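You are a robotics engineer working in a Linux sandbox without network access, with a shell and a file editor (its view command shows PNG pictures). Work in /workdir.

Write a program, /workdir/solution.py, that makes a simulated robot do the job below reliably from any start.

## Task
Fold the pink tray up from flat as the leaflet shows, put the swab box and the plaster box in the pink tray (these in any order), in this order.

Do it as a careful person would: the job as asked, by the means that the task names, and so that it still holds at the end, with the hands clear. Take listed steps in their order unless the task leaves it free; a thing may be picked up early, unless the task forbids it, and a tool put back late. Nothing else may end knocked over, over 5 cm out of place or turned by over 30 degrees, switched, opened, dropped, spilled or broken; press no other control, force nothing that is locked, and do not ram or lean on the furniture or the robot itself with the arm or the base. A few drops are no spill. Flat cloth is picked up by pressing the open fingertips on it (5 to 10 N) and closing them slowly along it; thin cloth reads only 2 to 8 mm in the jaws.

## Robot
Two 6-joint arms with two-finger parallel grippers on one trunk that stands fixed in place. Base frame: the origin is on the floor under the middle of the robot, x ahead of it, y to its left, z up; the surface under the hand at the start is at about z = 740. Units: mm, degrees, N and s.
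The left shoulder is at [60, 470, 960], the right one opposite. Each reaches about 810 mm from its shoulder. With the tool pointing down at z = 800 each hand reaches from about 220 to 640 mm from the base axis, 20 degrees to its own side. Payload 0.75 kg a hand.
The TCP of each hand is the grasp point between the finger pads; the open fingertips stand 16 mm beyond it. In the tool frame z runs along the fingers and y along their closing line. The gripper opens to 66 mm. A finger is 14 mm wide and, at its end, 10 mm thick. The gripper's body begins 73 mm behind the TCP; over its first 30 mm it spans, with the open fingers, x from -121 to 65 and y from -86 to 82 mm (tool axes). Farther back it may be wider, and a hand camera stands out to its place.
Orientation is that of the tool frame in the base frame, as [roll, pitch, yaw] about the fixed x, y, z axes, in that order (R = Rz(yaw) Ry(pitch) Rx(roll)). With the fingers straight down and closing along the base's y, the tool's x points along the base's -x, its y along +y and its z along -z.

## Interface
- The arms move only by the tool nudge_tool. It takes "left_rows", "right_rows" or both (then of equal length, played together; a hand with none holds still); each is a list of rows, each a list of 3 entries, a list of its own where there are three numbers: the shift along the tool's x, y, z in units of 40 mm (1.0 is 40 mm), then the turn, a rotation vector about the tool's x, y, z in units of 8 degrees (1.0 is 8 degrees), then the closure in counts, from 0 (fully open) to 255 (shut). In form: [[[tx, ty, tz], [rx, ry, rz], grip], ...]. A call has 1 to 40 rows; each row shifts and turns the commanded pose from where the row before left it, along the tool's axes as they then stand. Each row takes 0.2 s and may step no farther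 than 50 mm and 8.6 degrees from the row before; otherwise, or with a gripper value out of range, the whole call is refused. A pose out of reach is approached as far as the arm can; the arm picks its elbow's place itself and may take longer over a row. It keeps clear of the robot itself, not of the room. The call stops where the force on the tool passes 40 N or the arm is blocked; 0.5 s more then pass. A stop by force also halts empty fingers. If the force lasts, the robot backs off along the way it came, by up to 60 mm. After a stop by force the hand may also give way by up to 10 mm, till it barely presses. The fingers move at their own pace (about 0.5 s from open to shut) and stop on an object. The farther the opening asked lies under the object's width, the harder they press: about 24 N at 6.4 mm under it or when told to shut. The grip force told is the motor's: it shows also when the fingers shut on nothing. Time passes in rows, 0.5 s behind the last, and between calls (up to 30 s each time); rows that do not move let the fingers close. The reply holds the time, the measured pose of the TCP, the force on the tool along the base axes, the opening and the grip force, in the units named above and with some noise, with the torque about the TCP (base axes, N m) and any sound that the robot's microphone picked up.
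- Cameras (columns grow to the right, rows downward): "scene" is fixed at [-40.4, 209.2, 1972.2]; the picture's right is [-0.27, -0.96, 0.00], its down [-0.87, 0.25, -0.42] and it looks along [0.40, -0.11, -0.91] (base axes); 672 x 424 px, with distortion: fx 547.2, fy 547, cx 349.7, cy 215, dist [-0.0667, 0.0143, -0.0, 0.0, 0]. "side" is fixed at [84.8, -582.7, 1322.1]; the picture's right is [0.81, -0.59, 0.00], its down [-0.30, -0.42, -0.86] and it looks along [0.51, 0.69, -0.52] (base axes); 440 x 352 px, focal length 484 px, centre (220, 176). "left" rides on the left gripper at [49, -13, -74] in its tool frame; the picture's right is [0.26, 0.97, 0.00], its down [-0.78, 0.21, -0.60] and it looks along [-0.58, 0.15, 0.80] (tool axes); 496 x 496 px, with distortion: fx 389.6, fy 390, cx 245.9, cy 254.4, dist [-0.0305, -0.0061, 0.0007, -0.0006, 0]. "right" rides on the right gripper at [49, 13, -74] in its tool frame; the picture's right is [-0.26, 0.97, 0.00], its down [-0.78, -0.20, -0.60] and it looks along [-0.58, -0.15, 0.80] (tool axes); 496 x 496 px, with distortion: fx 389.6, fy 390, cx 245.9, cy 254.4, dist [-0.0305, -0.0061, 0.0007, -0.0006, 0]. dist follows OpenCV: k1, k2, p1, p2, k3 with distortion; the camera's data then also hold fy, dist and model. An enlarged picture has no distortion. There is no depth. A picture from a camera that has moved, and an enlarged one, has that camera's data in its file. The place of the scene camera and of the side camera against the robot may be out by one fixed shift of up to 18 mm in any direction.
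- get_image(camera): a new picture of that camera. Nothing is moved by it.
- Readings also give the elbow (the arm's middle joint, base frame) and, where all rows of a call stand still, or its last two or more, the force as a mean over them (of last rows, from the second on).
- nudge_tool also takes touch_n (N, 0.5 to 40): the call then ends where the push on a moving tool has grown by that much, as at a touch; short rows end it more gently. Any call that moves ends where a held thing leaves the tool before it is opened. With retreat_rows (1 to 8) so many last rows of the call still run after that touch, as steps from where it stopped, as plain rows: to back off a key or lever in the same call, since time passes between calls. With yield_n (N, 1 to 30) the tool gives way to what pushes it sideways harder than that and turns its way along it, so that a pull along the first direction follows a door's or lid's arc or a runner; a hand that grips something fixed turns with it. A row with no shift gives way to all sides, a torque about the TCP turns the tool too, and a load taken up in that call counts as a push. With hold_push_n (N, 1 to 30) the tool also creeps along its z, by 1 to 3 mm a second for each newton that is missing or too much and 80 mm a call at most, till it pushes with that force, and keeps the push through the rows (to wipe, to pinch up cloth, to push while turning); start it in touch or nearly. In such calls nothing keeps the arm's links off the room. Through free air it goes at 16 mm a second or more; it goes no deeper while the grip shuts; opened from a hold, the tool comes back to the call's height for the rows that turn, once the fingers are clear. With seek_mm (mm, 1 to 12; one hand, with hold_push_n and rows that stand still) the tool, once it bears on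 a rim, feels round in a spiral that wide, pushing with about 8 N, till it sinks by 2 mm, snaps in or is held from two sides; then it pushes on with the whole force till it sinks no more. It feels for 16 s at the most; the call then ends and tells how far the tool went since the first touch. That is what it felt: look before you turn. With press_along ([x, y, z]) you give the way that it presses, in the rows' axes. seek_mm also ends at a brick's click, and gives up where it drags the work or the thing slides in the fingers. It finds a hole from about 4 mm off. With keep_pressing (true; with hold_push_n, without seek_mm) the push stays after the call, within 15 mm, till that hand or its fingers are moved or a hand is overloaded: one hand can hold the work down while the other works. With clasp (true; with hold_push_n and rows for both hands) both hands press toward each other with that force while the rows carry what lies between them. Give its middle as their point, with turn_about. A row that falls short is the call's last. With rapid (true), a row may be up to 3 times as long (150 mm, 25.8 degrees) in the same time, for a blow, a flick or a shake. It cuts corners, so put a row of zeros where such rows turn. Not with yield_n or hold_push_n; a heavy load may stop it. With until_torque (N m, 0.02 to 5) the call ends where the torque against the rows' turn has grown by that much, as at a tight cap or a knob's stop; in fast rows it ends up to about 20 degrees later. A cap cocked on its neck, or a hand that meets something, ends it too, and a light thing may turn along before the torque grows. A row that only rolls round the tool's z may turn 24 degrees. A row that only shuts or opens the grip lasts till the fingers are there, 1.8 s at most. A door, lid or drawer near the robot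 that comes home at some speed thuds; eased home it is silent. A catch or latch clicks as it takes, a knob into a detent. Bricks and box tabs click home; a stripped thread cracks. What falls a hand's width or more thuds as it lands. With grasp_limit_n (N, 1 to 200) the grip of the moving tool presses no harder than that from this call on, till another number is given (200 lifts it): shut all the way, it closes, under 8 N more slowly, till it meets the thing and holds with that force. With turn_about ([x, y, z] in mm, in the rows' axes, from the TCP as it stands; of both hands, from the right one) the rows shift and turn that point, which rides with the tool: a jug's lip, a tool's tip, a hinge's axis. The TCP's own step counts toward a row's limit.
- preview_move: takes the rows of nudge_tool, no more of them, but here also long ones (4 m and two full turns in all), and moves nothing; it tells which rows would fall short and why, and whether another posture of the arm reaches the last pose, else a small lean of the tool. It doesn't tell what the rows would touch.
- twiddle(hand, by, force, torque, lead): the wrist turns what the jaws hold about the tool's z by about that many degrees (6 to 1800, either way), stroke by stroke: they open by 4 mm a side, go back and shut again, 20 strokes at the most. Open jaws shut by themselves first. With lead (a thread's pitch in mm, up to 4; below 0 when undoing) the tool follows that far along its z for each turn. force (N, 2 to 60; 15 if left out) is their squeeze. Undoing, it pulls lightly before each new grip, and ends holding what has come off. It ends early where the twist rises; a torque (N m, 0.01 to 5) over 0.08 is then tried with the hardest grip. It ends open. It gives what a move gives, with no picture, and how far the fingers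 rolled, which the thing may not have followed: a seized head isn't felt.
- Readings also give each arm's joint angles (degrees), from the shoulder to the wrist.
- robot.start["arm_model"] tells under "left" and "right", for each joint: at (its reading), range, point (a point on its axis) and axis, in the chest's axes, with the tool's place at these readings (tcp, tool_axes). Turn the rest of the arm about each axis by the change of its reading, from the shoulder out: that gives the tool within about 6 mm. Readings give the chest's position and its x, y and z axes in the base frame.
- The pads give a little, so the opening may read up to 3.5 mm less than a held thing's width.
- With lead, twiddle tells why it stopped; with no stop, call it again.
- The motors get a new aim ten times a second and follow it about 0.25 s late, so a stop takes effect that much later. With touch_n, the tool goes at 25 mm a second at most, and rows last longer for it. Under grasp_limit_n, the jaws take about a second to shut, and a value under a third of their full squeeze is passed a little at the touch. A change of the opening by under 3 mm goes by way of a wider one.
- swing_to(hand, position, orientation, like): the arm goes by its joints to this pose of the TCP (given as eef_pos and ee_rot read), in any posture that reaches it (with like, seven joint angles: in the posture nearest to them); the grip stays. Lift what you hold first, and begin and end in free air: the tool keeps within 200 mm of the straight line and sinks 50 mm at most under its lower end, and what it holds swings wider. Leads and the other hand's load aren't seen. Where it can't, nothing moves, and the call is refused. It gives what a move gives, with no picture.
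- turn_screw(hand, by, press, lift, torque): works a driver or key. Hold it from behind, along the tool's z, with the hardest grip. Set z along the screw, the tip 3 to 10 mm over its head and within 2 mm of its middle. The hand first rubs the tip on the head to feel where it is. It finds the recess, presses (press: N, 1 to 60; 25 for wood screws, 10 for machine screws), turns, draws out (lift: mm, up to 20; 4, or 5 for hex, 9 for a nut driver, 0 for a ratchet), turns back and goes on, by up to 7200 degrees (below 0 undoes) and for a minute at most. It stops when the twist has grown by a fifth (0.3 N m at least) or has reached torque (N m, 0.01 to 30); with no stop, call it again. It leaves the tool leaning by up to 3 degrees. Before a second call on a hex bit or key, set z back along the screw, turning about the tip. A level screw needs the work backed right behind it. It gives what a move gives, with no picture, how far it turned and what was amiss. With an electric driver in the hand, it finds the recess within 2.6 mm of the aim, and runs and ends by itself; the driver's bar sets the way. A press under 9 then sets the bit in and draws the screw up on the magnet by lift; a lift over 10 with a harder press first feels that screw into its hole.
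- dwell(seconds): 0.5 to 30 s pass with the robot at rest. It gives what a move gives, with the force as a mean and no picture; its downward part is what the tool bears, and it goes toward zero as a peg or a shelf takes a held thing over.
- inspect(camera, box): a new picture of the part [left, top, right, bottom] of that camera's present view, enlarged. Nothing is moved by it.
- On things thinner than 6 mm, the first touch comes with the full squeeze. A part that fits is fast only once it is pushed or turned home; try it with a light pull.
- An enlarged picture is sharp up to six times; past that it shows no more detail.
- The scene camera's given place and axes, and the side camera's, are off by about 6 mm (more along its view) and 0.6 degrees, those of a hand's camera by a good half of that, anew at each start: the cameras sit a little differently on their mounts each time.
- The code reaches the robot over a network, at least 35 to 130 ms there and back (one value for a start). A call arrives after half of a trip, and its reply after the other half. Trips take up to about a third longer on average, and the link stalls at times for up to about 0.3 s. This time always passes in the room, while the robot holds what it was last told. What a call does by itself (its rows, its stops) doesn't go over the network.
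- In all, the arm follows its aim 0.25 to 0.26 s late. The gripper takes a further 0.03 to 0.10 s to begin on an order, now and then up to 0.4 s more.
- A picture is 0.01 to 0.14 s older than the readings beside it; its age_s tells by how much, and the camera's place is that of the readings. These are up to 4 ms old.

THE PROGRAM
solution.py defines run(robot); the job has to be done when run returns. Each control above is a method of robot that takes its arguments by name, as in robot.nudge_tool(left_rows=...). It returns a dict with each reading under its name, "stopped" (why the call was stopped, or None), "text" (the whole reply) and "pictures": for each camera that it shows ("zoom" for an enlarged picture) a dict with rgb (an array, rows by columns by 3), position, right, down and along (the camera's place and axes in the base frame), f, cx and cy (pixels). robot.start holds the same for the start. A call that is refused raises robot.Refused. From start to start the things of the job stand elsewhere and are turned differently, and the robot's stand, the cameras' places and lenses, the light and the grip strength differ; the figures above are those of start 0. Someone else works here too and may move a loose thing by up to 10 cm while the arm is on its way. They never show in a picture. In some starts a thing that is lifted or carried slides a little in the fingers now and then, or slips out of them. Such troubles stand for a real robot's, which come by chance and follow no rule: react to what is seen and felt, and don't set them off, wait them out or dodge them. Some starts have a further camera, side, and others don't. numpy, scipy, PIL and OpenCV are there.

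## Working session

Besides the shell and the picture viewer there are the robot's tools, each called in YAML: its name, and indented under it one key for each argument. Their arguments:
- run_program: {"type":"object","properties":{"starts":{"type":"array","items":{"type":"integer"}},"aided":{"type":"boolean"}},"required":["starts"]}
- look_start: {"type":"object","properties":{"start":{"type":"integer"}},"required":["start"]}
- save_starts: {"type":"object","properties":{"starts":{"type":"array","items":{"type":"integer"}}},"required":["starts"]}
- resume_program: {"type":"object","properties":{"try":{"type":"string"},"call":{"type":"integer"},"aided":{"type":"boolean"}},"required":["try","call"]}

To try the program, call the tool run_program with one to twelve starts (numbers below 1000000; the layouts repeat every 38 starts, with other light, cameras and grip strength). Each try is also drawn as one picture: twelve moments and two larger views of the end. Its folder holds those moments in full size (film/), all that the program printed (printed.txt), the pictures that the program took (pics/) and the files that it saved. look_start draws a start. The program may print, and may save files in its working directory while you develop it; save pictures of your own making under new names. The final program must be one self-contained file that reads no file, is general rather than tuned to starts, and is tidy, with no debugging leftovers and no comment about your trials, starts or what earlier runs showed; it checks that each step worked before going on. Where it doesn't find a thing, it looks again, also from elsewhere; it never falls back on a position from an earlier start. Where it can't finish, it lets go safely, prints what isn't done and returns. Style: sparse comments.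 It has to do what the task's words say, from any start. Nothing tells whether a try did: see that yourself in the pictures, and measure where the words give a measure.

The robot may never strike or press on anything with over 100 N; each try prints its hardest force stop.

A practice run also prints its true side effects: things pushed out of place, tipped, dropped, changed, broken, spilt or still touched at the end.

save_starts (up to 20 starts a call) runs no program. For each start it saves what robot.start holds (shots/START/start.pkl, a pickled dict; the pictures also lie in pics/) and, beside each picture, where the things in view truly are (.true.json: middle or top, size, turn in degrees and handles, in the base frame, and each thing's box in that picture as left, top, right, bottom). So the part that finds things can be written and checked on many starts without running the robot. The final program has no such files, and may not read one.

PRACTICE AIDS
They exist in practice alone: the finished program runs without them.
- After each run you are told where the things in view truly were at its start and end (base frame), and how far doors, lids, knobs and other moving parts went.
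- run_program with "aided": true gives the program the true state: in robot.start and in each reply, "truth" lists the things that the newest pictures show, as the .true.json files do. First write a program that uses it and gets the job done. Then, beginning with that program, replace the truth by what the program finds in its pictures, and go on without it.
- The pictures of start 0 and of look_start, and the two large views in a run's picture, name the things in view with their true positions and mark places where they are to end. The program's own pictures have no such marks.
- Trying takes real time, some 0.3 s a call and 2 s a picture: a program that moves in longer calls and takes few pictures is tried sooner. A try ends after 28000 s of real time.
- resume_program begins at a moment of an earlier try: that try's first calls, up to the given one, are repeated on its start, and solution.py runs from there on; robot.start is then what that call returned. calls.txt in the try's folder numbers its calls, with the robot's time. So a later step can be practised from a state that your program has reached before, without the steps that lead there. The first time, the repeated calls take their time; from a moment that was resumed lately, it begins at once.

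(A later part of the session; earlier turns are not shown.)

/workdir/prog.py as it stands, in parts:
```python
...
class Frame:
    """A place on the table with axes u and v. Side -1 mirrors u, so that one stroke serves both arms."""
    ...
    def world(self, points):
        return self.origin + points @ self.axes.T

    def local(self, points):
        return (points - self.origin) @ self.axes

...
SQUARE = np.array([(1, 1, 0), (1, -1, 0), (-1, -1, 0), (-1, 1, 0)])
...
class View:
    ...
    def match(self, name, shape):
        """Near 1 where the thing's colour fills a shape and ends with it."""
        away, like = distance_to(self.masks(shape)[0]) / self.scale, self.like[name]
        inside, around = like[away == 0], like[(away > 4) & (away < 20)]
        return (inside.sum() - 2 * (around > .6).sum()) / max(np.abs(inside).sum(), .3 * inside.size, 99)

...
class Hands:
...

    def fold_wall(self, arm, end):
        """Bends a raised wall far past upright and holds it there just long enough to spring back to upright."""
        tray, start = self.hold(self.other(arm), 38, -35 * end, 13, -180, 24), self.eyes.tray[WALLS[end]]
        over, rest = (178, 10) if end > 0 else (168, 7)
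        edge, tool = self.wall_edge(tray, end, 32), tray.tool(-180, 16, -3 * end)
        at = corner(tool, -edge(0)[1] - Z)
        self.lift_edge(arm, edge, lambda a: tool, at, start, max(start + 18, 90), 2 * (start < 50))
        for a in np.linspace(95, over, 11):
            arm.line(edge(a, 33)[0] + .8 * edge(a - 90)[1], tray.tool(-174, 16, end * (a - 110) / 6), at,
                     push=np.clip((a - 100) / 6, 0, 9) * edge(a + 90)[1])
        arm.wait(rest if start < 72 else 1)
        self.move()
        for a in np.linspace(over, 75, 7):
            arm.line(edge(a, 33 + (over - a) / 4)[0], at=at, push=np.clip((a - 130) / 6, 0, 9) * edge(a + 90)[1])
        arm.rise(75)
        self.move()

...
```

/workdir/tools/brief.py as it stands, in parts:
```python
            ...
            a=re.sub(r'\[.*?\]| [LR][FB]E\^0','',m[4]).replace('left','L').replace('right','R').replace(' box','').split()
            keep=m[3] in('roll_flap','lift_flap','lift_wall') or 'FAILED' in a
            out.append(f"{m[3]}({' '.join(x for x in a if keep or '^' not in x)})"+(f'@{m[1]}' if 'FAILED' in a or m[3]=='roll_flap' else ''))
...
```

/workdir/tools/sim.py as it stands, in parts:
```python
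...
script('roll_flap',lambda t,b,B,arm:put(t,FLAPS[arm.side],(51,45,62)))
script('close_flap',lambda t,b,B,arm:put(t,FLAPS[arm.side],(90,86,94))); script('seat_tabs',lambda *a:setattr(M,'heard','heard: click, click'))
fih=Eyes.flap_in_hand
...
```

```bash
cd /workdir && cp -r src state/src_063 && python3 tools/brief.py 063 | sed 's/lift_wall/lw/g; s/fold_wall/fw/g; s/lift_flap/lf/g; s/roll_flap/roll/g; s/click, click/cc/g; s/stopped in row . (\(left\|right\) hand): [a-z ]*/LEFTTOOL/g' | cut -c1-1500
```

```text
## 16: bench [380 -15 -90] right  drag() lw(R -1 12 FW^50) fw(R -1) lw(R 1 4 BW^65) fw(R 1) ears straighten(R) lf(R 9 ROW^26 RWT^34 RIW^15) <203 cc> roll(R ROW^91 RWT^104 RIW^107)@183 lf(L 9 LOW^21 LWT^39 LIW^14) <242 cc> roll(L LOW^90 LWT^104 LIW^108)@222 pack(plaster R -1 10 38) {pack: something is in the way below the hand} pack(swab L -1 10 -37 FAILED)@267 pack(swab L 1 0 -36) {The tray is folded and holds both boxes.} {END calls 291 t854 real 1446 cpu 85 clicks 4}
## 17: bench [377 85 -90] left  slide_box(swab L 0) slide_box(plaster R 0) drag() drag() lw(L -1 12 FW^20) fw(L -1) lw(L 1 4 BW^68) fw(L 1) ears straighten(L) lf(L 9 LWT^21 LIW^18) lf(L 7 LOW^27 LWT^29 LIW^18) <268 cc> roll(L LOW^91 LWT^104 LIW^107)@252 lf(R 9 ROW^15 RWT^35 RIW^15) lf(R 7 ROW^16 RWT^47 RIW^13) <315 cc> roll(R ROW^90 RWT^104 RIW^108)@299 pack(plaster R -1 10 38) pack(swab L 1 10 -37) {The tray is folded and holds both boxes.} {END calls 354 t1023 real 1768 cpu 111 clicks 4}
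## 18: bench [390 47 -90] left  slide_box(plaster R 0) <63 FORCE l> drag() slide_box(swab L 0) drag() lw(L -1 12 FW^62) fw(L -1) lw(L 1 4 BW^63) fw(L 1) ears straighten(L) lf(L 9 LWT^15 LIW^14) lf(L 7 LOW^28 LWT^31 LIW^14) <277 cc> roll(L LOW^90 LWT^103 LIW^108)@261 lf(R 9 ROW^21 RWT^38 RIW^14) <309 LEFTTOOL> <317 cc> roll(R ROW^90 RWT^104 RIW^107)@296 pack(swab L 1 0 -38) pack(plaster R -1 5 35) {The tray is folded and holds both boxes.} {END calls 356 t1004 real 1773 cpu 123 clicks 4}
## 19: bench [390 27 -90] left  slide_box(swab L 0) slide_box(plaster R 0) drag() lw(L -1 12 FW^18) lw(L -1 10 FW^68) fw(L -1) lw(L 1 4 BW^68) fw(L 1) ears straighten(L) lf(L 9 LOW^28 LWT^35 LIW^16) <260 cc> roll(L LOW^91 LWT^104 LIW^108)@240 lf(R 9 ROW^20 RWT^40 RIW^14) <299 cc> roll(R ROW^90 RWT^104 RIW^107)@279 pack(swab L -1 0 -38) pack(plaster R -1 5 38) {The tray is folded and holds both boxes.} {END calls 338 t953 real 1671 cpu 99 clicks 4}
## 20: bench [374 26 -90] left  slide_box(plaster R 1) <60 FORCE l> drag() slide_box(swab L 1) lw(L -1 12 FW^14) lw(L -1 10 FW^65) fw(L -1) lw(L 1 4) lw(L 1 6) lw(L 1 3) lw(L 1 8) lw(L 1 5) {slide_box: the swab box is not where it was} slide_box(swab L 0 FAILED)@223 lw(L 1 1) lw(L 1 4) slide_box(swab L 0) lw(L 1 6 BW^16) lw(L 1 3 BW^68) fw(L 1) ears <354 FORCE r> <357 FORCE l> <359 FORCE l> drag(FAILED)@347 <376 FORCE r> drag() straighten(L) lf(L 9 LOW^30 LWT^19 LIW^31) <415 LEFTTOOL> <424 cc> roll(L LOW^91 LWT^103 LIW^107)@402 lf(R 9 ROW^22 RWT^41 RIW^14) <456 LEFTTOOL> <460 cc> roll(R ROW^90 RWT^104 RIW^108)@443 pack(plaster R 1 10 38) slide_box(swab L 0) <508 stopped in row 11 (left hand): the held > pack(swab L 1 25 -38 FAILED)@501 pack(swab L 1 5 -38) {The tray is folded and holds both boxes.} {END calls 527 t1489 real 2541 cpu 175 clicks 4}
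## 21: bench [378 -28 -90] right  slide_box(swab R 0) drag() drag() lw(R -1 12 BW^19) fw(R -1) lw(R 1 4) lw(R 1 6) lw(R 1 3) lw(R 1 8) lw(R 1 5) lw(R 1 1) lw(R 1 4) lw(R 1 6) lw(R 1 3) lw(R 1 8) {Stopped because a long wall does not stay up. Not done: folding the tray, packing the swab box, packing the plaster box.} {END calls 269 t702 real 1202 cpu 69 clicks 0}
## 115: bench [378 -25 -90] right  slide_box(swab R 1) drag() lw(R -1 12 FW^63) fw(R -1) lw(R 1 4 BW^66) fw(R 1) ears straighten(R) lf(R 9 ROW^30 RWT^33 RIW^15) <231 cc> roll(R ROW^90 RWT^103 RIW^108)@215 lf(L 9 LOW^20 LWT^42 LIW^14) {roll: FORCED 3} roll(L FAILED LOW^90 LWT^101 LIW^50)@250 <288 LEFTTOOL> close_flap(L) <308 FORCE r> close_flap(L) close_flap(L) close_flap(L) close_flap(L) close_flap(L) close_flap(L) close_flap(L) close_flap(L) close_flap(L) {Stopped because a side does not close. Not done: folding the tray, packing the swab box, packing the plaster box.} {END calls 527 t1491 real 2740 cpu 107 clicks 2}
## 128: bench [393 -14 -90] right  slide_box(swab L 0) slide_box(plaster R 0) drag() lw(R -1 12 FW^48) lw(R -1 10 FW^68) fw(R -1) lw(R 1 4 BW^63) fw(R 1) ears straighten(R) lf(R 9 ROW^25 RWT^38 RIW^14) <261 LEFTTOOL> <265 cc> roll(R ROW^91 RWT^104 RIW^108)@248 lf(L 9 LOW^23 LWT^37 LIW^14) {roll: FORCED 3} roll(L FAILED LOW^90 LWT^102 LIW^51)@284 close_flap(L) <348 cc> close_flap(L) pack(plaster R -1 0 38) pack(swab L -1 35 -37) {The tray is folded and holds both boxes.} {END calls 387 t1064 real 1849 cpu 110 clicks 4}
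## 157: bench [374 -16 -90] right  drag() drag() lw(R -1 12 FW^64) fw(R -1) lw(R 1 4 BW^65) fw(R 1) ears straighten(R) lf(R 9 RWT^14 RIW^14) lf(R 7 ROW^25 RWT^36 RIW^14) <236 cc> roll(R ROW^90 RWT^103 RIW^107)@220 lf(L 9 LOW^23 LWT^38 LIW^14) {roll: FORCED 4} roll(L FAILED LOW^91 LWT^104 LIW^52)@255 close_flap(L) close_flap(L) close_flap(L) <363 FORCE l> drag() close_flap(L) <406 FORCE r> close_flap(L) close_flap(L) close_flap(L) close_flap(L) close_flap(L) close_flap(L) {Stopped because a side does not close. Not done: folding the tray, packing the swab box, packing the plaster box.} {END calls 550 t1580 real 2820 cpu 110 clicks 2}
## 196: bench [369 -13 -90] right  slide_box(swab L 1) slide_box(plaster R 0) drag() drag() lw(R -1 12 BW^60) fw(R -1) <182 FORCE l> lw(R 1 4) lw(R 1 6 FW^20) lw(R 1 3 FW^69) fw(R 1) ears straighten(R) lf(R 9 LOW^26 LWT^34 LIW^14) <302 cc> roll(R LOW^90 LWT^102 LIW^109)@286 lf(L 9 ROW^23 RWT^41 RIW^14) <334 LEFTTOOL> <338 cc> roll(L ROW^90 RWT^103 RIW^107)@321 {pack: FORCED drop} pack(swab L -1 0 -38 FAILED)@349 {pack: something is in the way below the hand} pack(plaster R 1 10 37 FAILED)@363 {pack: the plaster box is not where it was} pack(plaster R 1 0 37 FAILED)@378 {pack: something is in the way below the hand} pack(plaster R 1 10 37 FAILED)@385 {pack: the plaster box is not where it was} pack(plaster R -1 0 38 FAILED)@400 {pack: something is in the way below the hand} pack(plaster R 1 30 37 FAILED)@407 pack(plaster R 1 5 38) {The tray is folded and holds both boxes.} {END calls 437 t1163 real 2010 cpu 133 clicks 4}
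## 203: bench [381 36 -90] left  slide_box(swab L 0) slide_box(plaster R 1) drag() drag() lw(L -1 12 FW^18) lw(L -1 10 FW^69) fw(L -1) <174 FORCE r> lw(L 1 4) <188 FORCE r> lw(L 1 6) lw(L 1 3 BW^19) fw(L 1) ears straighten(L) lf(L 9 LWT^17 LIW^22) lf(L 7 LOW^27 LWT^22 LIW^31) <308 LEFTTOOL> <316 cc> roll(L LOW^91 LWT^103 LIW^108)@295 lf(R 9 ROW^22 RWT^40 RIW^14) <355 cc> roll(R ROW^90 RWT^104 RIW^108)@335 {pack: FORCED drop} pack(swab L 1 0 -38 FAILED)@366 pack(plaster R -1 5 41) {The tray is folded and holds both boxes.} {END calls 393 t1097 real 1904 cpu 112 clicks 4}
## 239: bench [399 94 -90] left  slide_box(swab L 0) drag() lw(L -1 12 FW^20) lw(L -1 10 FW^76) fw(L -1) lw(L 1 4 BW^70) fw(L 1) ears straighten(L) lf(L 9 LWT^24 LIW^16) lf(L 7 LOW^25 LWT^37 LIW^16) <251 cc> roll(L LOW^91 LWT^104 LIW^108)@234 lf(R 9 ROW^16 RWT^48 RIW^15) <284 LEFTTOOL> roll(R ROW^90 RWT^102 RIW^107)@270 <305 cc> seat_tabs(R 86 0 14) {pack: FORCED drop} pack(swab L 1 0 -38 FAILED)@314 pack(swab L -1 0 -38) slide_box(plaster R 0) {pack: the plaster box is not where it was} pack(plaster L 1 30 38 FAILED)@362 pack(plaster R -1 30 38) {The tray is folded and holds both boxes.} {END calls 384 t1139 real 2004 cpu 209 clicks 4}
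```

```bash
cd /workdir && cat tools/lifts.py; python3 tools/lifts.py 063 lift_wall 1 | cut -c1-230; grep -n "cal " runs/063_start21/log.txt runs/063_start20/log.txt | cut -c1-200
```

```text
"""lifts.py RUN[,RUN] kind end: per lift the landing, the preload and the first lift call"""
import sys,glob,re
kind=sys.argv[2]; end=sys.argv[3] if sys.argv[3:] else None
for run in sys.argv[1].split(','):
  for d in sorted(glob.glob(f'/workdir/runs/{run}_start*'),key=lambda d:int(d.split('start')[1])):
    C=[l for l in open(d+'/calls.log')]
    L=open(d+'/log.txt').read()
    for m in re.finditer(rf'^(\d+)-(\d+) t\d+ {kind} (\w)\w+ (.*)',L,re.M):
        a=m[4].split()
        if end and a[0]!=end: continue
        rows=[l for l in C if int(m[1])<int(l.split()[0])<=int(m[2]) and 'lift_edge' in l]
        jolt=any(int(m[1])<int(k)<=int(m[2]) for k in re.findall(r'TEXT (\d+) stopped',L))
        out=[]
        for l in rows[1:4]:
            g=re.search(rf' {m[3]}\[(.*?)\] e\[(.*?)\] F\[(.*?)\]',l); t=l.split('|')[1]
            out.append(f"[{g[1]}]e[{g[2]}]F[{g[3]}]")
        P=[list(map(float,re.search(r'\| \[(.*?)\]',l)[1].split())) for l in rows]
        print(d.split('/')[-1].replace('_start','/'),m[3],' '.join(a).replace('FAILED','X').ljust(11),'J' if jolt else ' ',*out,f'x{P[0][0]:.0f} y{P[0][1]:.0f} dx{P[min(2,len(P)-1)][0]-P[0][0]:.0f},{P[-1][0]-P[0][0]:.0f}')
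063/16 r 1 4 BW^65     [11 126 4]e[-2 2 3]F[-4 3 -12] [9 119 4]e[-3 1 0]F[3 -10 -2] [12 113 19]e[-0 -0 -4]F[8 -16 2] x395 y-31 dx0,-1
063/17 l 1 4 BW^68     [-11 126 4]e[1 2 2]F[4 2 -14] [-10 121 4]e[2 3 0]F[-2 -10 -2] [-10 114 17]e[2 0 -6]F[-7 -14 3] x389 y74 dx0,0
063/18 l 1 4 BW^63     [-11 126 4]e[1 1 3]F[5 3 -14] [-10 121 5]e[3 3 0]F[-2 -9 -3] [-12 114 16]e[1 0 -8]F[-7 -15 3] x394 y43 dx0,-2
063/19 l 1 4 BW^68     [-10 125 2]e[2 0 1]F[4 3 -15] [-10 122 3]e[3 4 1]F[-1 -9 -2] [-9 114 16]e[3 0 -5]F[-7 -14 3] x396 y48 dx0,0
063/20 l 1 4           [-10 129 6]e[3 4 5]F[1 -2 -14] [-5 116 5]e[8 -2 -2]F[-3 -8 -2] [-8 103 11]e[4 -11 -14]F[-5 -7 2] x388 y50 dx0,0
063/20 l 1 6           [-9 128 7]e[3 4 6]F[1 -0 -7] [-3 113 5]e[9 -5 -2]F[-5 -9 -1] [-6 100 13]e[6 -14 -13]F[-5 -6 2] x390 y51 dx0,0
063/20 l 1 3           [-8 131 9]e[4 6 8]F[0 -2 -15] [-6 115 7]e[7 -3 -2]F[-3 -6 -2] [-9 105 17]e[3 -9 -11]F[-5 -7 3] x391 y50 dx0,1
063/20 l 1 8           [-9 130 7]e[4 6 6]F[2 1 -9] [-5 113 5]e[8 -5 -2]F[-3 -10 -1] [-5 96 7]e[7 -17 -18]F[-4 -7 3] x392 y51 dx0,1
063/20 l 1 5           [-9 130 7]e[3 5 6]F[0 -2 -12] [-6 116 5]e[6 -2 -2]F[-4 -9 -0] [-6 100 12]e[6 -13 -14]F[-4 -5 2] x394 y52 dx0,0
063/20 l 1 1           [-11 129 7]e[2 4 6]F[1 -1 -12] [-10 120 7]e[2 2 -0]F[-2 -6 -2] [-11 106 12]e[2 -7 -13]F[-4 -7 4] x396 y53 dx0,0
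063/20 l 1 4           [-9 130 7]e[4 6 6]F[1 1 -14] [-4 117 7]e[8 -1 1]F[-2 -5 -3] [-10 99 9]e[3 -14 -17]F[-3 -4 2] x400 y55 dx0,0
063/20 l 1 6 BW^16     [-12 128 3]e[0 4 2]F[3 -0 -14] [-10 121 3]e[2 3 0]F[-2 -11 -4] [-12 115 16]e[-0 5 -5]F[-6 -18 1] x403 y56 dx0,-2
063/20 l 1 3 BW^68     [-11 128 3]e[1 4 2]F[2 -1 -10] [-10 123 3]e[2 5 0]F[-3 -10 -1] [-9 114 18]e[3 1 -4]F[-8 -15 3] x404 y56 dx0,-1
063/21 r 1 4           [10 129 8]e[-2 5 7]F[-1 0 -10] [7 116 6]e[-5 -2 -2]F[5 -8 -0] [9 104 12]e[-3 -10 -15]F[4 -7 2] x395 y-34 dx1,1
063/21 r 1 6           [9 130 8]e[-3 5 7]F[-1 -2 -15] [4 113 6]e[-8 -5 -2]F[2 -7 -2] [8 100 10]e[-4 -14 -17]F[5 -6 2] x397 y-33 dx0,0
063/21 r 1 3           [10 129 9]e[-2 5 7]F[-5 6 -9] [7 116 8]e[-5 -1 -0]F[3 -6 -3] [9 101 13]e[-3 -11 -15]F[5 -5 2] x398 y-30 dx0,0
063/21 r 1 8           [3 127 12]e[-9 3 11]F[5 -5 -14] [-1 110 9]e[-13 -8 -2]F[4 -7 -2] [4 96 11]e[-8 -16 -19]F[4 -7 2] x400 y-30 dx0,1
063/21 r 1 5           [2 129 12]e[-10 4 11]F[5 -5 -12] [3 115 12]e[-9 -3 -0]F[4 -8 -1] [8 100 17]e[-5 -11 -14]F[4 -6 2] x402 y-26 dx0,0
063/21 r 1 1           [8 130 11]e[-5 6 9]F[-1 -1 -18] [9 121 10]e[-4 3 0]F[4 -9 -2] [8 109 20]e[-4 -3 -9]F[5 -6 2] x402 y-24 dx0,1
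063/21 r 1 4           [7 129 12]e[-6 5 10]F[1 -3 -11] [5 115 11]e[-7 -3 -1]F[4 -8 -0] [8 104 19]e[-4 -9 -12]F[5 -6 2] x403 y-22 dx0,0
063/21 r 1 6           [4 129 12]e[-8 4 11]F[4 -5 -9] [2 114 11]e[-10 -4 -1]F[5 -8 -1] [7 102 15]e[-5 -12 -16]F[4 -7 3] x403 y-21 dx0,1
063/21 r 1 3           [7 130 12]e[-5 6 11]F[2 -5 -10] [7 117 11]e[-5 -1 -1]F[3 -7 0] [11 104 16]e[-2 -8 -14]F[5 -6 2] x404 y-20 dx0,0
063/21 r 1 8           [4 129 12]e[-9 4 11]F[2 -2 -12] [-3 107 11]e[-15 -11 -1]F[2 -3 0] [7 95 12]e[-5 -17 -19]F[6 -7 2] x404 y-20 dx0,0
063/115 r 1 4 BW^66     [11 126 3]e[-1 1 2]F[-5 4 -10] [10 119 4]e[-2 2 0]F[3 -11 -1] [11 113 18]e[-1 -1 -4]F[8 -16 1] x398 y-30 dx0,-1
063/128 r 1 4 BW^63     [10 126 5]e[-2 2 4]F[0 -2 -10] [9 119 5]e[-3 1 -0]F[3 -10 -2] [11 114 16]e[-1 -0 -8]F[7 -14 3] x403 y-27 dx0,-2
063/157 r 1 4 BW^65     [10 127 5]e[-2 2 3]F[-3 -0 -15] [9 119 5]e[-4 1 0]F[3 -11 -2] [11 113 19]e[-1 -1 -5]F[7 -16 2] x394 y-20 dx0,-2
063/196 r 1 4         J [13 126 3]e[1 1 2]F[-7 5 -16] [11 120 3]e[-1 2 0]F[1 -9 -3] [8 103 11]e[-4 -10 -11]F[4 -6 2] x388 y-20 dx0,-2
063/196 r 1 6 FW^20     [12 127 3]e[-0 2 2]F[-4 0 -9] [9 119 3]e[-4 1 1]F[5 -13 -1] [11 113 19]e[-2 -1 -3]F[8 -13 2] x386 y-18 dx0,-2
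063/196 r 1 3 FW^69     [12 127 3]e[-0 3 2]F[-5 2 -12] [10 121 3]e[-2 3 0]F[3 -9 -1] [11 112 20]e[-1 -1 -2]F[8 -14 1] x385 y-17 dx-1,-1
063/203 l 1 4         J [-11 126 3]e[1 1 2]F[3 1 -16] [-10 121 3]e[2 3 0]F[-1 -9 -2] [-8 104 11]e[5 -10 -11]F[-4 -6 2] x398 y47 dx1,-1
063/203 l 1 6         J [-12 127 3]e[0 3 2]F[3 -1 -8] [-9 119 3]e[3 1 0]F[-1 -8 -2] [-8 98 9]e[4 -15 -13]F[-4 -5 3] x397 y48 dx1,-2
063/203 l 1 3 BW^19     [-11 128 3]e[1 4 2]F[2 -1 -8] [-11 123 3]e[2 5 0]F[-3 -8 -1] [-11 114 18]e[2 1 -4]F[-9 -13 2] x396 y47 dx0,0
063/239 l 1 4 BW^70     [-10 125 3]e[2 0 2]F[4 1 -15] [-10 119 4]e[3 1 0]F[-1 -7 -3] [-10 114 17]e[2 1 -6]F[-6 -12 2] x388 y107 dx0,0
runs/063_start21/log.txt:3:  cal left 3 off[-0.4 -0.0 -0.5 0.7 -0.2 -1.7] sag[-0.00 0.01 -0.05 0.02] bp[-4.4 0.0 -1.8] mp[-2.0 1.1 1.3]
runs/063_start21/log.txt:5:  cal right 3 off[-0.5 -0.4 0.1 -0.7 1.7 1.7] sag[-0.01 0.07 0.09 0.30] bp[-3.2 4.3 0.8] mp[3.4 2.6 -1.9]
runs/063_start21/log.txt:16:  cal left 10 off[-0.6 -0.2 0.2 0.8 -0.9 -2.0] sag[-0.00 0.04 0.08 0.17] bp[-2.1 -0.2 0.6] mp[-2.2 0.1 2.3]
runs/063_start21/log.txt:18:  cal right 10 off[-0.0 0.6 -0.4 -0.7 1.5 2.2] sag[-0.03 0.00 -0.02 0.26] bp[-2.2 -1.2 1.8] mp[3.7 4.4 -4.2]
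runs/063_start20/log.txt:3:  cal left 3 off[0.1 0.3 -0.7 1.4 -0.8 -0.6] sag[0.02 -0.03 0.02 -0.04] bp[-9.3 -5.6 -2.4] mp[-1.5 0.1 1.7]
runs/063_start20/log.txt:5:  cal right 3 off[-0.5 -0.3 -0.1 0.7 -0.2 0.0] sag[0.00 -0.01 0.00 -0.08] bp[-5.9 -2.9 0.2] mp[-0.2 2.7 0.3]
runs/063_start20/log.txt:22:  cal left 10 off[-0.4 0.0 -0.4 1.4 -1.3 -1.1] sag[0.00 0.04 0.23 0.27] bp[-7.1 -3.6 0.5] mp[-2.3 -0.7 5.2]
runs/063_start20/log.txt:24:  cal right 10 off[-0.2 -0.4 0.2 0.7 -0.2 0.4] sag[0.00 -0.08 0.15 0.09] bp[-3.1 -4.6 -1.5] mp[-0.2 3.4 0.2]
```

```bash
cd /workdir && sed -n '10,50p' runs/063_start21/log.txt | cut -c1-180
```

```text
    see [310 28 -96] d[-3.5 -0.8 -0.2] true[0 -0 0 0 0 0 0 0 0 0 0 0]  m0.99 
    boxes [583 -91 83 54 86 36] m0.96 d[1 -4 -1] z758 t0 [550 -225 4 54 86 36] m1.00 d[-0 -4 -1] z758 t0
47-70 t113 drag [378 -28 -90]  
    see [374 -18 -91] d[-3.6 -1.6 -0.2] true[0 0 0 0 0 0 -0 1 0 0 0 0]  m0.99 
    boxes [583 -91 83 54 86 36] m0.96 d[1 -3 -1] z758 t0 [550 -225 4 54 86 36] m1.00 d[-0 -2 -1] z758 t0
    see [374 -18 -91] d[-3.6 -1.6 -0.3] true[0 0 0 0 0 0 0 1 0 0 0 0]  m0.99 
  cal left 10 off[-0.6 -0.2 0.2 0.8 -0.9 -2.0] sag[-0.00 0.04 0.08 0.17] bp[-2.1 -0.2 0.6] mp[-2.2 0.1 2.3]
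    see [374 -18 -91] d[-3.7 -1.6 -0.3] true[0 0 0 0 0 0 0 1 0 0 0 0]  m0.99 
  cal right 10 off[-0.0 0.6 -0.4 -0.7 1.5 2.2] sag[-0.03 0.00 -0.02 0.26] bp[-2.2 -1.2 1.8] mp[3.7 4.4 -4.2]
109-119 t210 drag [380 -28 -90]  
    see [381 -27 -91] d[-3.3 -2.0 -0.3] true[0 0 0 0 0 0 -0 1 0 0 0 0]  m0.99 
    boxes [583 -91 83 54 86 36] m0.96 d[1 -3 -1] z758 t0 [551 -225 4 54 86 36] m1.00 d[0 -2 -1] z758 t0
124-132 t246 lift_wall right -1 12  BW^19
    see [383 -29 -89] d[-6.0 -1.1 -0.2] true[0 19 0 0 -0 0 0 1 0 0 0 -0] 0:+24 1:-19 m0.99 
136-145 t288 fold_wall right -1  BW^163 LBE^-0 RBE^0
    see [390 -35 -88] d[-4.1 -2.5 -0.2] true[0 86 0 0 -36 -36 0 1 0 0 0 -0] 0:+85 1:-86 2:-36 3:-37 4:+36 5:+36 m0.98 
149-157 t330 lift_wall right 1 4  
    see [392 -32 -88] d[-3.7 -1.1 -0.6] true[0 86 0 0 -36 -36 0 1 0 0 0 -0] 0:+87 1:-84 2:-36 3:-37 4:+36 5:+36 m0.98 
161-169 t370 lift_wall right 1 6  
    see [392 -32 -88] d[-4.7 -3.1 -0.4] true[0 86 0 0 -36 -36 0 1 0 0 0 -0] 0:+86 1:-81 2:-36 3:-36 4:+36 5:+36 m0.97 
173-181 t409 lift_wall right 1 3  
    see [395 -32 -88] d[-3.3 -3.1 -0.6] true[0 86 0 0 -36 -36 0 1 0 0 0 -0] 0:+86 1:-81 2:-35 3:-38 4:+36 5:+36 m0.97 
185-193 t448 lift_wall right 1 8  
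    see [397 -29 -88] d[-3.9 -3.0 -0.8] true[0 86 0 0 -36 -36 0 0 0 0 0 -0] 0:+86 1:-80 2:-35 3:-37 4:+36 5:+36 m0.97 
197-205 t489 lift_wall right 1 5  
    see [398 -26 -88] d[-3.4 -3.3 -0.6] true[0 86 0 0 -36 -36 0 0 0 0 0 -0] 0:+84 1:-81 2:-35 3:-38 4:+36 5:+36 m0.98 
209-217 t529 lift_wall right 1 1  
    see [399 -24 -87] d[-4.2 -1.9 0.2] true[0 86 0 0 -36 -36 0 0 0 0 0 -0] 0:+84 1:-84 2:-34 3:-38 4:+36 5:+36 m0.98 
221-229 t570 lift_wall right 1 4  
    see [399 -22 -88] d[-3.8 -1.5 -0.5] true[0 85 0 0 -36 -36 0 0 0 0 0 -0] 0:+84 1:-84 2:-35 3:-35 4:+36 5:+36 m0.97 
233-241 t611 lift_wall right 1 6  
    see [399 -22 -88] d[-4.8 -2.5 -0.3] true[0 85 0 0 -36 -36 0 0 0 0 0 -0] 0:+86 1:-81 2:-35 3:-36 4:+36 5:+36 m0.97 
245-253 t652 lift_wall right 1 3  
    see [399 -22 -87] d[-3.8 -3.5 -0.3] true[0 85 0 0 -36 -36 0 0 0 0 0 -0] 0:+85 1:-80 2:-34 3:-39 4:+36 5:+36 m0.97 
257-265 t692 lift_wall right 1 8  
    see [400 -19 -87] d[-3.6 -2.1 -0.3] true[0 85 0 0 -36 -36 0 0 0 0 0 -0] 0:+85 1:-83 2:-35 3:-36 4:+36 5:+36 m0.98 
Stopped because a long wall does not stay up. Not done: folding the tray, packing the swab box, packing the plaster box.
END calls 269 t702 real 1202 cpu 69 clicks 0
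```

```bash
cd /workdir && ls runs/063_start21/film; python3 - <<'E'
from PIL import Image
im=Image.open('runs/063_start21/film.png'); print(im.size)
E
grep -h "boxes\|lift_wall\|slide_box" runs/063_start20/log.txt | cut -c1-170 | head -30; grep -h "boxes\|lift_wall\|slide_box" runs/062_start2/log.txt | cut -c1-170 | head -20; python3 tools/lifts.py 062 lift_wall 1 | grep "062/2 " | cut -c1-200
```

```text
00_0s.png
01_26s.png
02_67s.png
03_90s.png
04_118s.png
05_165s.png
06_216s.png
07_297s.png
08_377s.png
09_468s.png
10_659s.png
11_702s.png
(1280, 1000)
    boxes [543 118 -5 54 86 36] m0.98 d[1 0 0] z759 t2 [526 -88 62 54 86 36] m0.99 d[1 0 0] z759 t2
23-41 t84 slide_box plaster box right  [566 -118 62 54 86 36] 1  
    boxes [542 119 -6 54 86 36] m0.97 d[2 1 -0] z759 t2 [562 -118 62 54 86 36] m0.99 d[-0 -0 -0] z758 t0
    boxes [533 93 1 54 86 36] m0.96 d[0 1 1] z758 t0 [562 -118 62 54 86 36] m0.99 d[-1 -0 -0] z758 t0
74-90 t168 slide_box swab box left  [563 103 1 54 86 36] 1  
    boxes [561 103 -1 54 86 36] m0.97 d[1 -0 -1] z758 t0 [562 -118 62 54 86 36] m0.99 d[0 -1 -0] z758 t0
129-137 t284 lift_wall left -1 12  FW^14
141-148 t321 lift_wall left -1 10  FW^65
163-171 t404 lift_wall left 1 4  
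175-183 t444 lift_wall left 1 6  
187-195 t485 lift_wall left 1 3  
199-207 t526 lift_wall left 1 8  
211-219 t566 lift_wall left 1 5  
slide_box: the swab box is not where it was
223-226 t596 slide_box swab box left  [581 103 -1 54 86 36] 0 FAILED 
    boxes [566 75 -2 54 86 36] m0.96 d[1 0 -0] z758 t0 [562 -118 61 54 86 36] m0.99 d[-0 -0 -1] z758 t0
230-238 t628 lift_wall left 1 1  
242-250 t668 lift_wall left 1 4  
254-266 t706 slide_box swab box left  [586 75 -2 54 86 36] 0  
    boxes [585 68 -2 54 86 36] m0.99 d[1 0 -0] z758 t0 [562 -118 62 54 86 36] m0.99 d[0 -0 -0] z758 t0
271-278 t746 lift_wall left 1 6  BW^16
282-290 t788 lift_wall left 1 3  BW^68
    boxes [585 68 -2 54 86 36] m0.98 d[0 1 -0] z758 t0 [562 -118 62 54 86 36] m0.99 d[-1 -0 -0] z758 t0
    boxes [585 68 -2 54 86 36] m0.98 d[0 1 -0] z758 t0 [562 -118 62 54 86 36] m0.99 d[-0 -0 -0] z758 t0
    boxes [586 68 -2 54 86 36] m0.99 d[2 -0 -0] z758 t0 [562 -118 61 54 86 36] m0.99 d[0 -1 -1] z758 t0
    boxes [585 68 -2 54 86 36] m0.98 d[1 0 -0] z758 t0 [386 -9 88 54 86 36] m0.99 d[1 -1 0] z760 t0
485-496 t1421 slide_box swab box left  [575 78 -2 54 86 36] 0  
    boxes [572 81 -2 54 86 36] m0.97 d[1 -0 -0] z758 t0 [386 -9 88 54 86 36] m0.99 d[2 -1 0] z760 t0
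    boxes [526 88 20 54 86 36] m0.95 d[1 -0 -0] z758 t0 [386 -9 88 54 86 36] m0.99 d[2 -1 0] z760 t0
    boxes [384 69 86 54 86 36] m0.99 d[1 8 0] z760 t0 [386 -8 88 54 86 36] m1.00 d[2 1 0] z760 t0
    boxes [523 -13 -7 54 86 36] m0.97 d[-0 -1 1] z758 t0 [530 -193 -14 54 86 36] m0.94 d[-1 -1 -1] z758 t0
23-40 t70 slide_box swab box right  [563 -43 -7 54 86 36] 0  
    boxes [563 -42 -8 54 86 36] m0.97 d[-1 -1 0] z758 t0 [530 -193 -14 54 86 36] m0.94 d[-1 -1 -1] z758 t0
    boxes [563 -42 -9 54 86 36] m0.97 d[-0 -1 -1] z758 t0 [530 -193 -13 54 86 36] m0.94 d[-1 -0 0] z758 t0
    boxes [563 -42 -8 54 86 36] m0.97 d[-1 -1 -0] z758 t0 [530 -193 -14 54 86 36] m0.94 d[-1 -1 -1] z758 t0
129-137 t248 lift_wall right -1 12  FW^16
141-148 t284 lift_wall right -1 10  FW^67
163-171 t364 lift_wall right 1 4  
175-183 t403 lift_wall right 1 6  
187-195 t441 lift_wall right 1 3  
199-212 t475 slide_box swab box right  [583 -62 -8 54 86 36] 0  
    boxes [588 -48 -8 54 86 36] m0.98 d[1 -0 -0] z758 t0 [530 -193 -13 54 86 36] m0.95 d[0 -1 0] z758 t0
217-229 t504 slide_box plaster box right  [550 -193 -13 54 86 36] 0  
    boxes [587 -49 -8 54 86 36] m0.98 d[1 -1 0] z758 t0 [547 -194 -12 54 86 36] m0.95 d[0 -1 1] z758 t0
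234-244 t542 lift_wall right 1 8  
248-256 t581 lift_wall right 1 5  BW^56
    boxes [588 -49 -9 54 86 36] m0.98 d[1 -1 -1] z758 t0 [547 -193 -13 54 86 36] m0.96 d[0 -0 0] z758 t0
    boxes [588 -48 -8 54 86 36] m0.98 d[1 -0 -0] z758 t0 [404 -68 -89 54 86 36] m0.99 d[0 -3 -0] z760 t0
431-442 t1166 slide_box swab box right  [578 -58 -8 54 86 36] 0  
    boxes [578 -59 -7 54 86 36] m0.98 d[1 -1 1] z758 t0 [406 -67 -89 54 86 36] m0.99 d[2 -2 -0] z760 t0
062/2 r 1 4           [9 128 9]e[-3 4 7]F[-1 0 -14] [6 116 7]e[-7 -2 -1]F[1 -7 0] [8 101 14]e[-4 -13 -14]F[4 -6 3] x393 y-32 dx0,0
062/2 r 1 6           [9 130 9]e[-3 6 8]F[-3 0 -14] [3 113 7]e[-9 -5 -2]F[4 -9 -2] [7 100 11]e[-5 -14 -17]F[4 -5 2] x396 y-33 dx0,0
062/2 r 1 3           [9 131 9]e[-3 7 8]F[-2 -0 -13] [5 116 8]e[-7 -2 -0]F[4 -5 -2] [9 105 15]e[-3 -9 -12]F[4 -6 3] x399 y-33 dx0,0
062/2 r 1 8         J [13 125 5]e[1 1 4]F[-5 4 -16] [10 119 5]e[-2 1 0]F[2 -12 -3] [6 95 7]e[-6 -18 -17]F[3 -6 2] x401 y-35 dx0,-5
062/2 r 1 5 BW^56     [11 128 5]e[-1 3 4]F[-4 1 -13] [9 120 5]e[-3 2 1]F[2 -9 -2] [12 112 18]e[-0 -2 -6]F[8 -15 1] x397 y-34 dx0,-3
```

View /workdir/runs/063_start21/film.png

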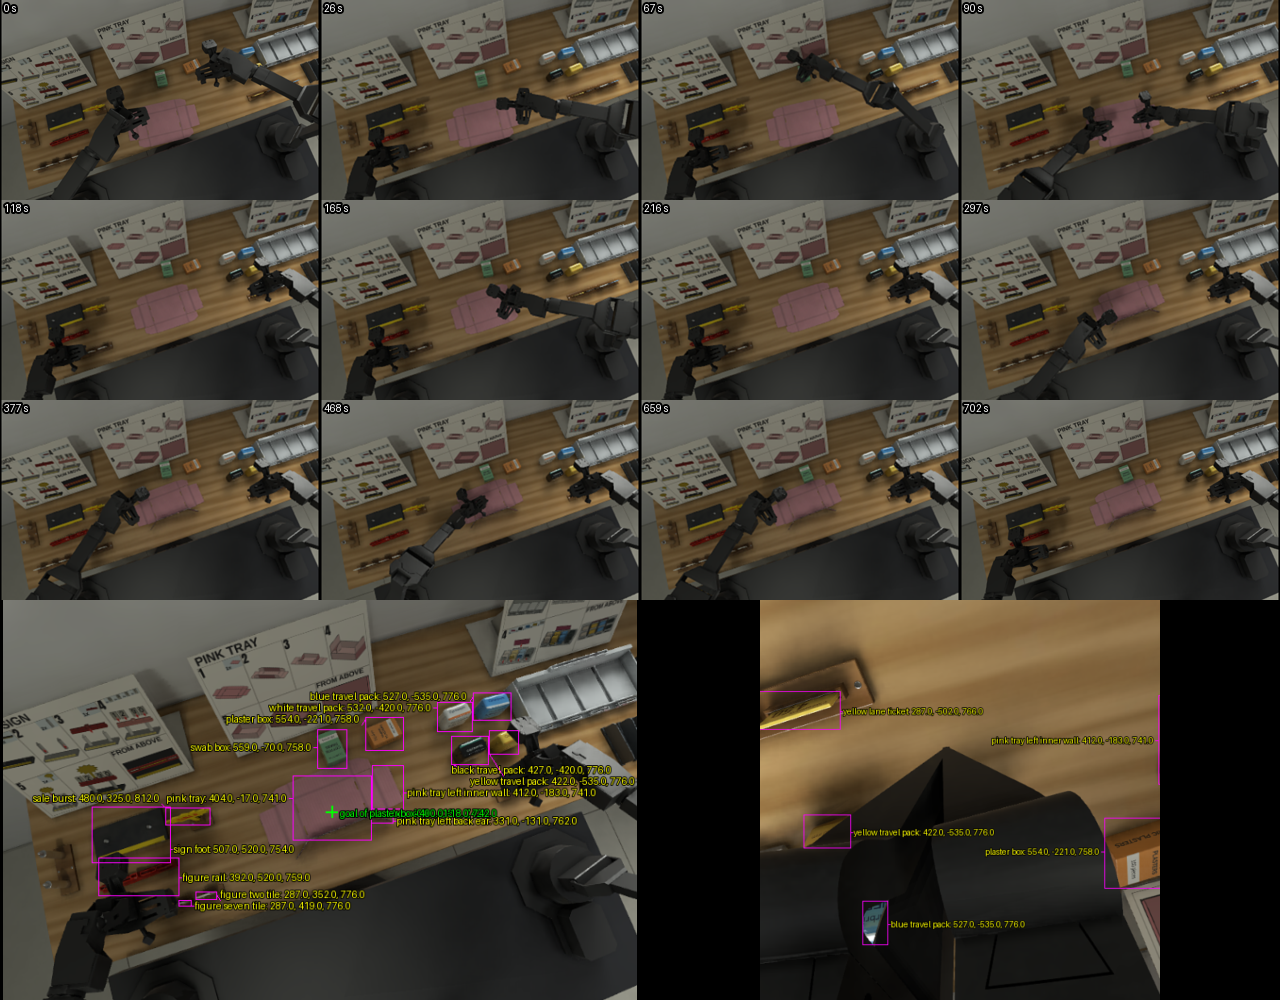

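```bash
cd /workdir && cat > tools/backlift.py <<'E'
"""backlift.py RUNS: box footprints in the lifter's frame at each back-wall lift, with the landing height"""
import sys,glob,re; sys.path.insert(0,'/workdir')
from prog import *
for run in sys.argv[1].split(','):
  for d in sorted(glob.glob(f'/workdir/runs/{run}_start*'),key=lambda d:int(d.split('start')[1])):
    C=[l for l in open(d+'/calls.log')]; seen=set()
    for l in open(d+'/log.txt'):
        if l.startswith('    see'): tray=list(map(float,re.search(r'\[(.*?)\]',l)[1].split()))
        if l.startswith('    boxes'): boxes=[np.array(list(map(float,b.split()))) for b in re.findall(r'\[(\S+ \S+ \S+ \d+ \d+ \d+)\]',l)]; fresh=1
        m=re.match(r'(\d+)-(\d+) t\d+ lift_wall (\w+) 1 (.*)',l)
        if m and fresh:
            fresh=0
            rows=[l for l in C if int(m[1])<int(l.split()[0])<=int(m[2]) and 'lift_edge' in l]
            if len(rows)<2: continue
            g=re.search(rf' {m[3][0]}\[(.*?)\] e\[(.*?)\]',rows[1]); F=Frame(tray,-1 if m[3]=='left' else 1)
            out=[]
            for b in boxes:
                c=F.local(Frame(b).world(SQUARE*b[3:]/2))[:,:2]
                if c[:,0].max()>-30: out.append(' '.join(f'({u:.0f},{v:.0f})' for u,v in c[np.argsort(c[:,1])][:3]))
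            print(d.split('/')[-1].replace('_start','/').ljust(8),m[3][0],m[4].strip().ljust(9),'land',g[1].ljust(11),'ez',g[2].split()[2],' | '.join(out))
E
python3 tools/backlift.py 058,059,060,061,062,063
```

```text
058/2    r 6  BW^64  land 12 126 5    ez 4 (71,144) (-13,162) (82,197) | (216,101) (134,125) (231,153)
058/3    l 6  BW^67  land -12 126 4   ez 3 (215,85) (171,115) (264,156) | (-18,161) (68,162) (-19,215)
058/6    r 6 FAILED  land 10 126 5    ez 3 (131,125) (77,130) (139,211)
058/6    r 3  FW^65  land 10 127 4    ez 3 (127,128) (73,131) (133,214)
058/11   l 6  BW^69  land -11 127 4   ez 2 (78,141) (37,176) (134,207)
058/15   r 6  BW^67  land 10 124 3    ez 2 (97,136) (17,167) (117,187)
058/28   r 6 FAILED  land 10 127 4    ez 3 (112,116) (68,147) (162,186)
058/28   r 3  BW^67  land 11 127 5    ez 4 (110,121) (65,151) (157,194)
058/31   l 6  BW^69  land -12 126 4   ez 3 (37,154) (81,184) (-11,225)
059/3    l 5  BW^70  land -13 126 4   ez 3 (206,97) (159,123) (247,172) | (-34,157) (52,163) (-38,211)
059/6    r 5  FW^64  land 11 127 4    ez 3 (127,116) (73,121) (134,202)
059/10   l 5  BW^69  land -12 126 3   ez 2 (171,113) (88,134) (184,166) | (-44,135) (7,154) (-73,216)
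059/12   l 5  BW^66  land -11 126 4   ez 3 (83,139) (118,180) (18,196)
059/28   r 5  BW^64  land 12 126 5    ez 4 (147,124) (101,152) (193,197)
059/114  l 5  BW^66  land -11 124 4   ez 2 (-45,124) (-74,169) (28,171)
059/153  r 5  BW^64  land 11 125 4    ez 3 (-9,131) (-92,154) (5,183) | (204,123) (118,127) (207,177)
060/1    r 4  BW^67  land 11 127 3    ez 2 (-18,135) (-102,155) (-6,188) | (189,126) (103,128) (190,180)
060/2    r 4  BW^60  land 12 127 5    ez 4 (106,127) (28,162) (128,176) | (219,100) (137,123) (234,152)
060/6    r 4  FW^66  land 12 128 4    ez 3 (125,113) (72,118) (133,199)
060/7    r 4  BW^67  land 11 124 4    ez 3 (135,120) (183,145) (96,197)
060/9    r 4  BW^69  land 12 125 4    ez 3 (65,142) (23,177) (120,208)
060/10   l 4         land -13 127 4   ez 3 (171,116) (88,137) (184,169) | (-46,141) (5,158) (-74,222)
060/28   r 4  BW^68  land 10 126 5    ez 4 (125,117) (78,143) (166,192)
060/29   l 4         land -10 127 5   ez 4 (-49,134) (36,146) (-57,188) | (259,66) (173,70) (262,120)
060/29   l 6  BW^64  land -12 127 3   ez 1 (-41,152) (45,155) (-43,206) | (260,77) (174,84) (264,130)
061/3    l 4  BW^69  land -11 125 4   ez 3 (210,94) (163,121) (253,168) | (-29,153) (57,160) (-34,207)
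061/9    r 4  BW^70  land 11 126 5    ez 4 (65,137) (24,173) (121,202)
062/2    r 4         land 9 128 9     ez 7 (74,141) (-10,157) (85,194) | (220,96) (137,121) (235,148)
062/2    r 8         land 13 125 5    ez 4 (79,156) (-5,173) (89,209) | (219,106) (136,129) (233,158)
062/7    r 4  BW^15  land 11 125 4    ez 3 (129,123) (176,148) (88,199)
062/8    r 4  BW^64  land 11 127 5    ez 4 (125,125) (168,157) (74,195)
062/10   l 4  BW^69  land -14 127 3   ez 2 (168,115) (85,135) (181,167) | (-69,131) (-18,148) (-96,213)
062/12   l 4  BW^67  land -11 125 3   ez 2 (-16,140) (20,180) (-80,198)
062/15   r 4         land 11 124 3    ez 2 (90,126) (11,160) (111,176)
062/28   r 4  BW^68  land 13 127 5    ez 4 (127,120) (80,146) (169,195)
062/29   l 4  BW^69  land -11 125 2   ez 1 (-50,138) (35,150) (-57,192) | (258,70) (172,76) (261,124)
063/16   r 4  BW^65  land 11 126 4    ez 3 (203,153) (125,189) (225,202)
063/17   l 4  BW^68  land -11 126 4   ez 2 (36,148) (118,174) (20,199)
063/18   l 4  BW^63  land -11 126 4   ez 3 (167,107) (241,151) (139,153)
063/19   l 4  BW^68  land -10 125 2   ez 1 (135,124) (54,154) (153,175)
063/20   l 4         land -10 129 6   ez 5 (108,145) (22,147) (109,199)
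063/20   l 1         land -11 129 7   ez 6 (82,143) (-4,145) (82,197)
063/20   l 6  BW^16  land -12 128 3   ez 2 (72,158) (-14,159) (73,212)
063/21   r 4         land 10 129 8    ez 7 (83,144) (29,153) (96,229) | (153,126) (239,129) (152,180)
063/115  r 4  BW^66  land 11 126 3    ez 2 (-14,132) (-98,153) (-1,185) | (193,120) (107,123) (194,174)
063/128  r 4  BW^63  land 10 126 5    ez 4 (-82,127) (-28,134) (-92,213) | (176,105) (222,133) (131,179)
063/157  r 4  BW^65  land 10 127 5    ez 3 (-35,165) (-119,182) (-24,218) | (120,163) (42,199) (143,212)
063/196  r 4         land 13 126 3    ez 2 (132,123) (78,127) (140,208)
063/203  l 4         land -11 126 3   ez 2 (164,109) (215,124) (140,192)
063/239  l 4  BW^70  land -10 125 3   ez 2 (64,133) (24,170) (122,197)
```

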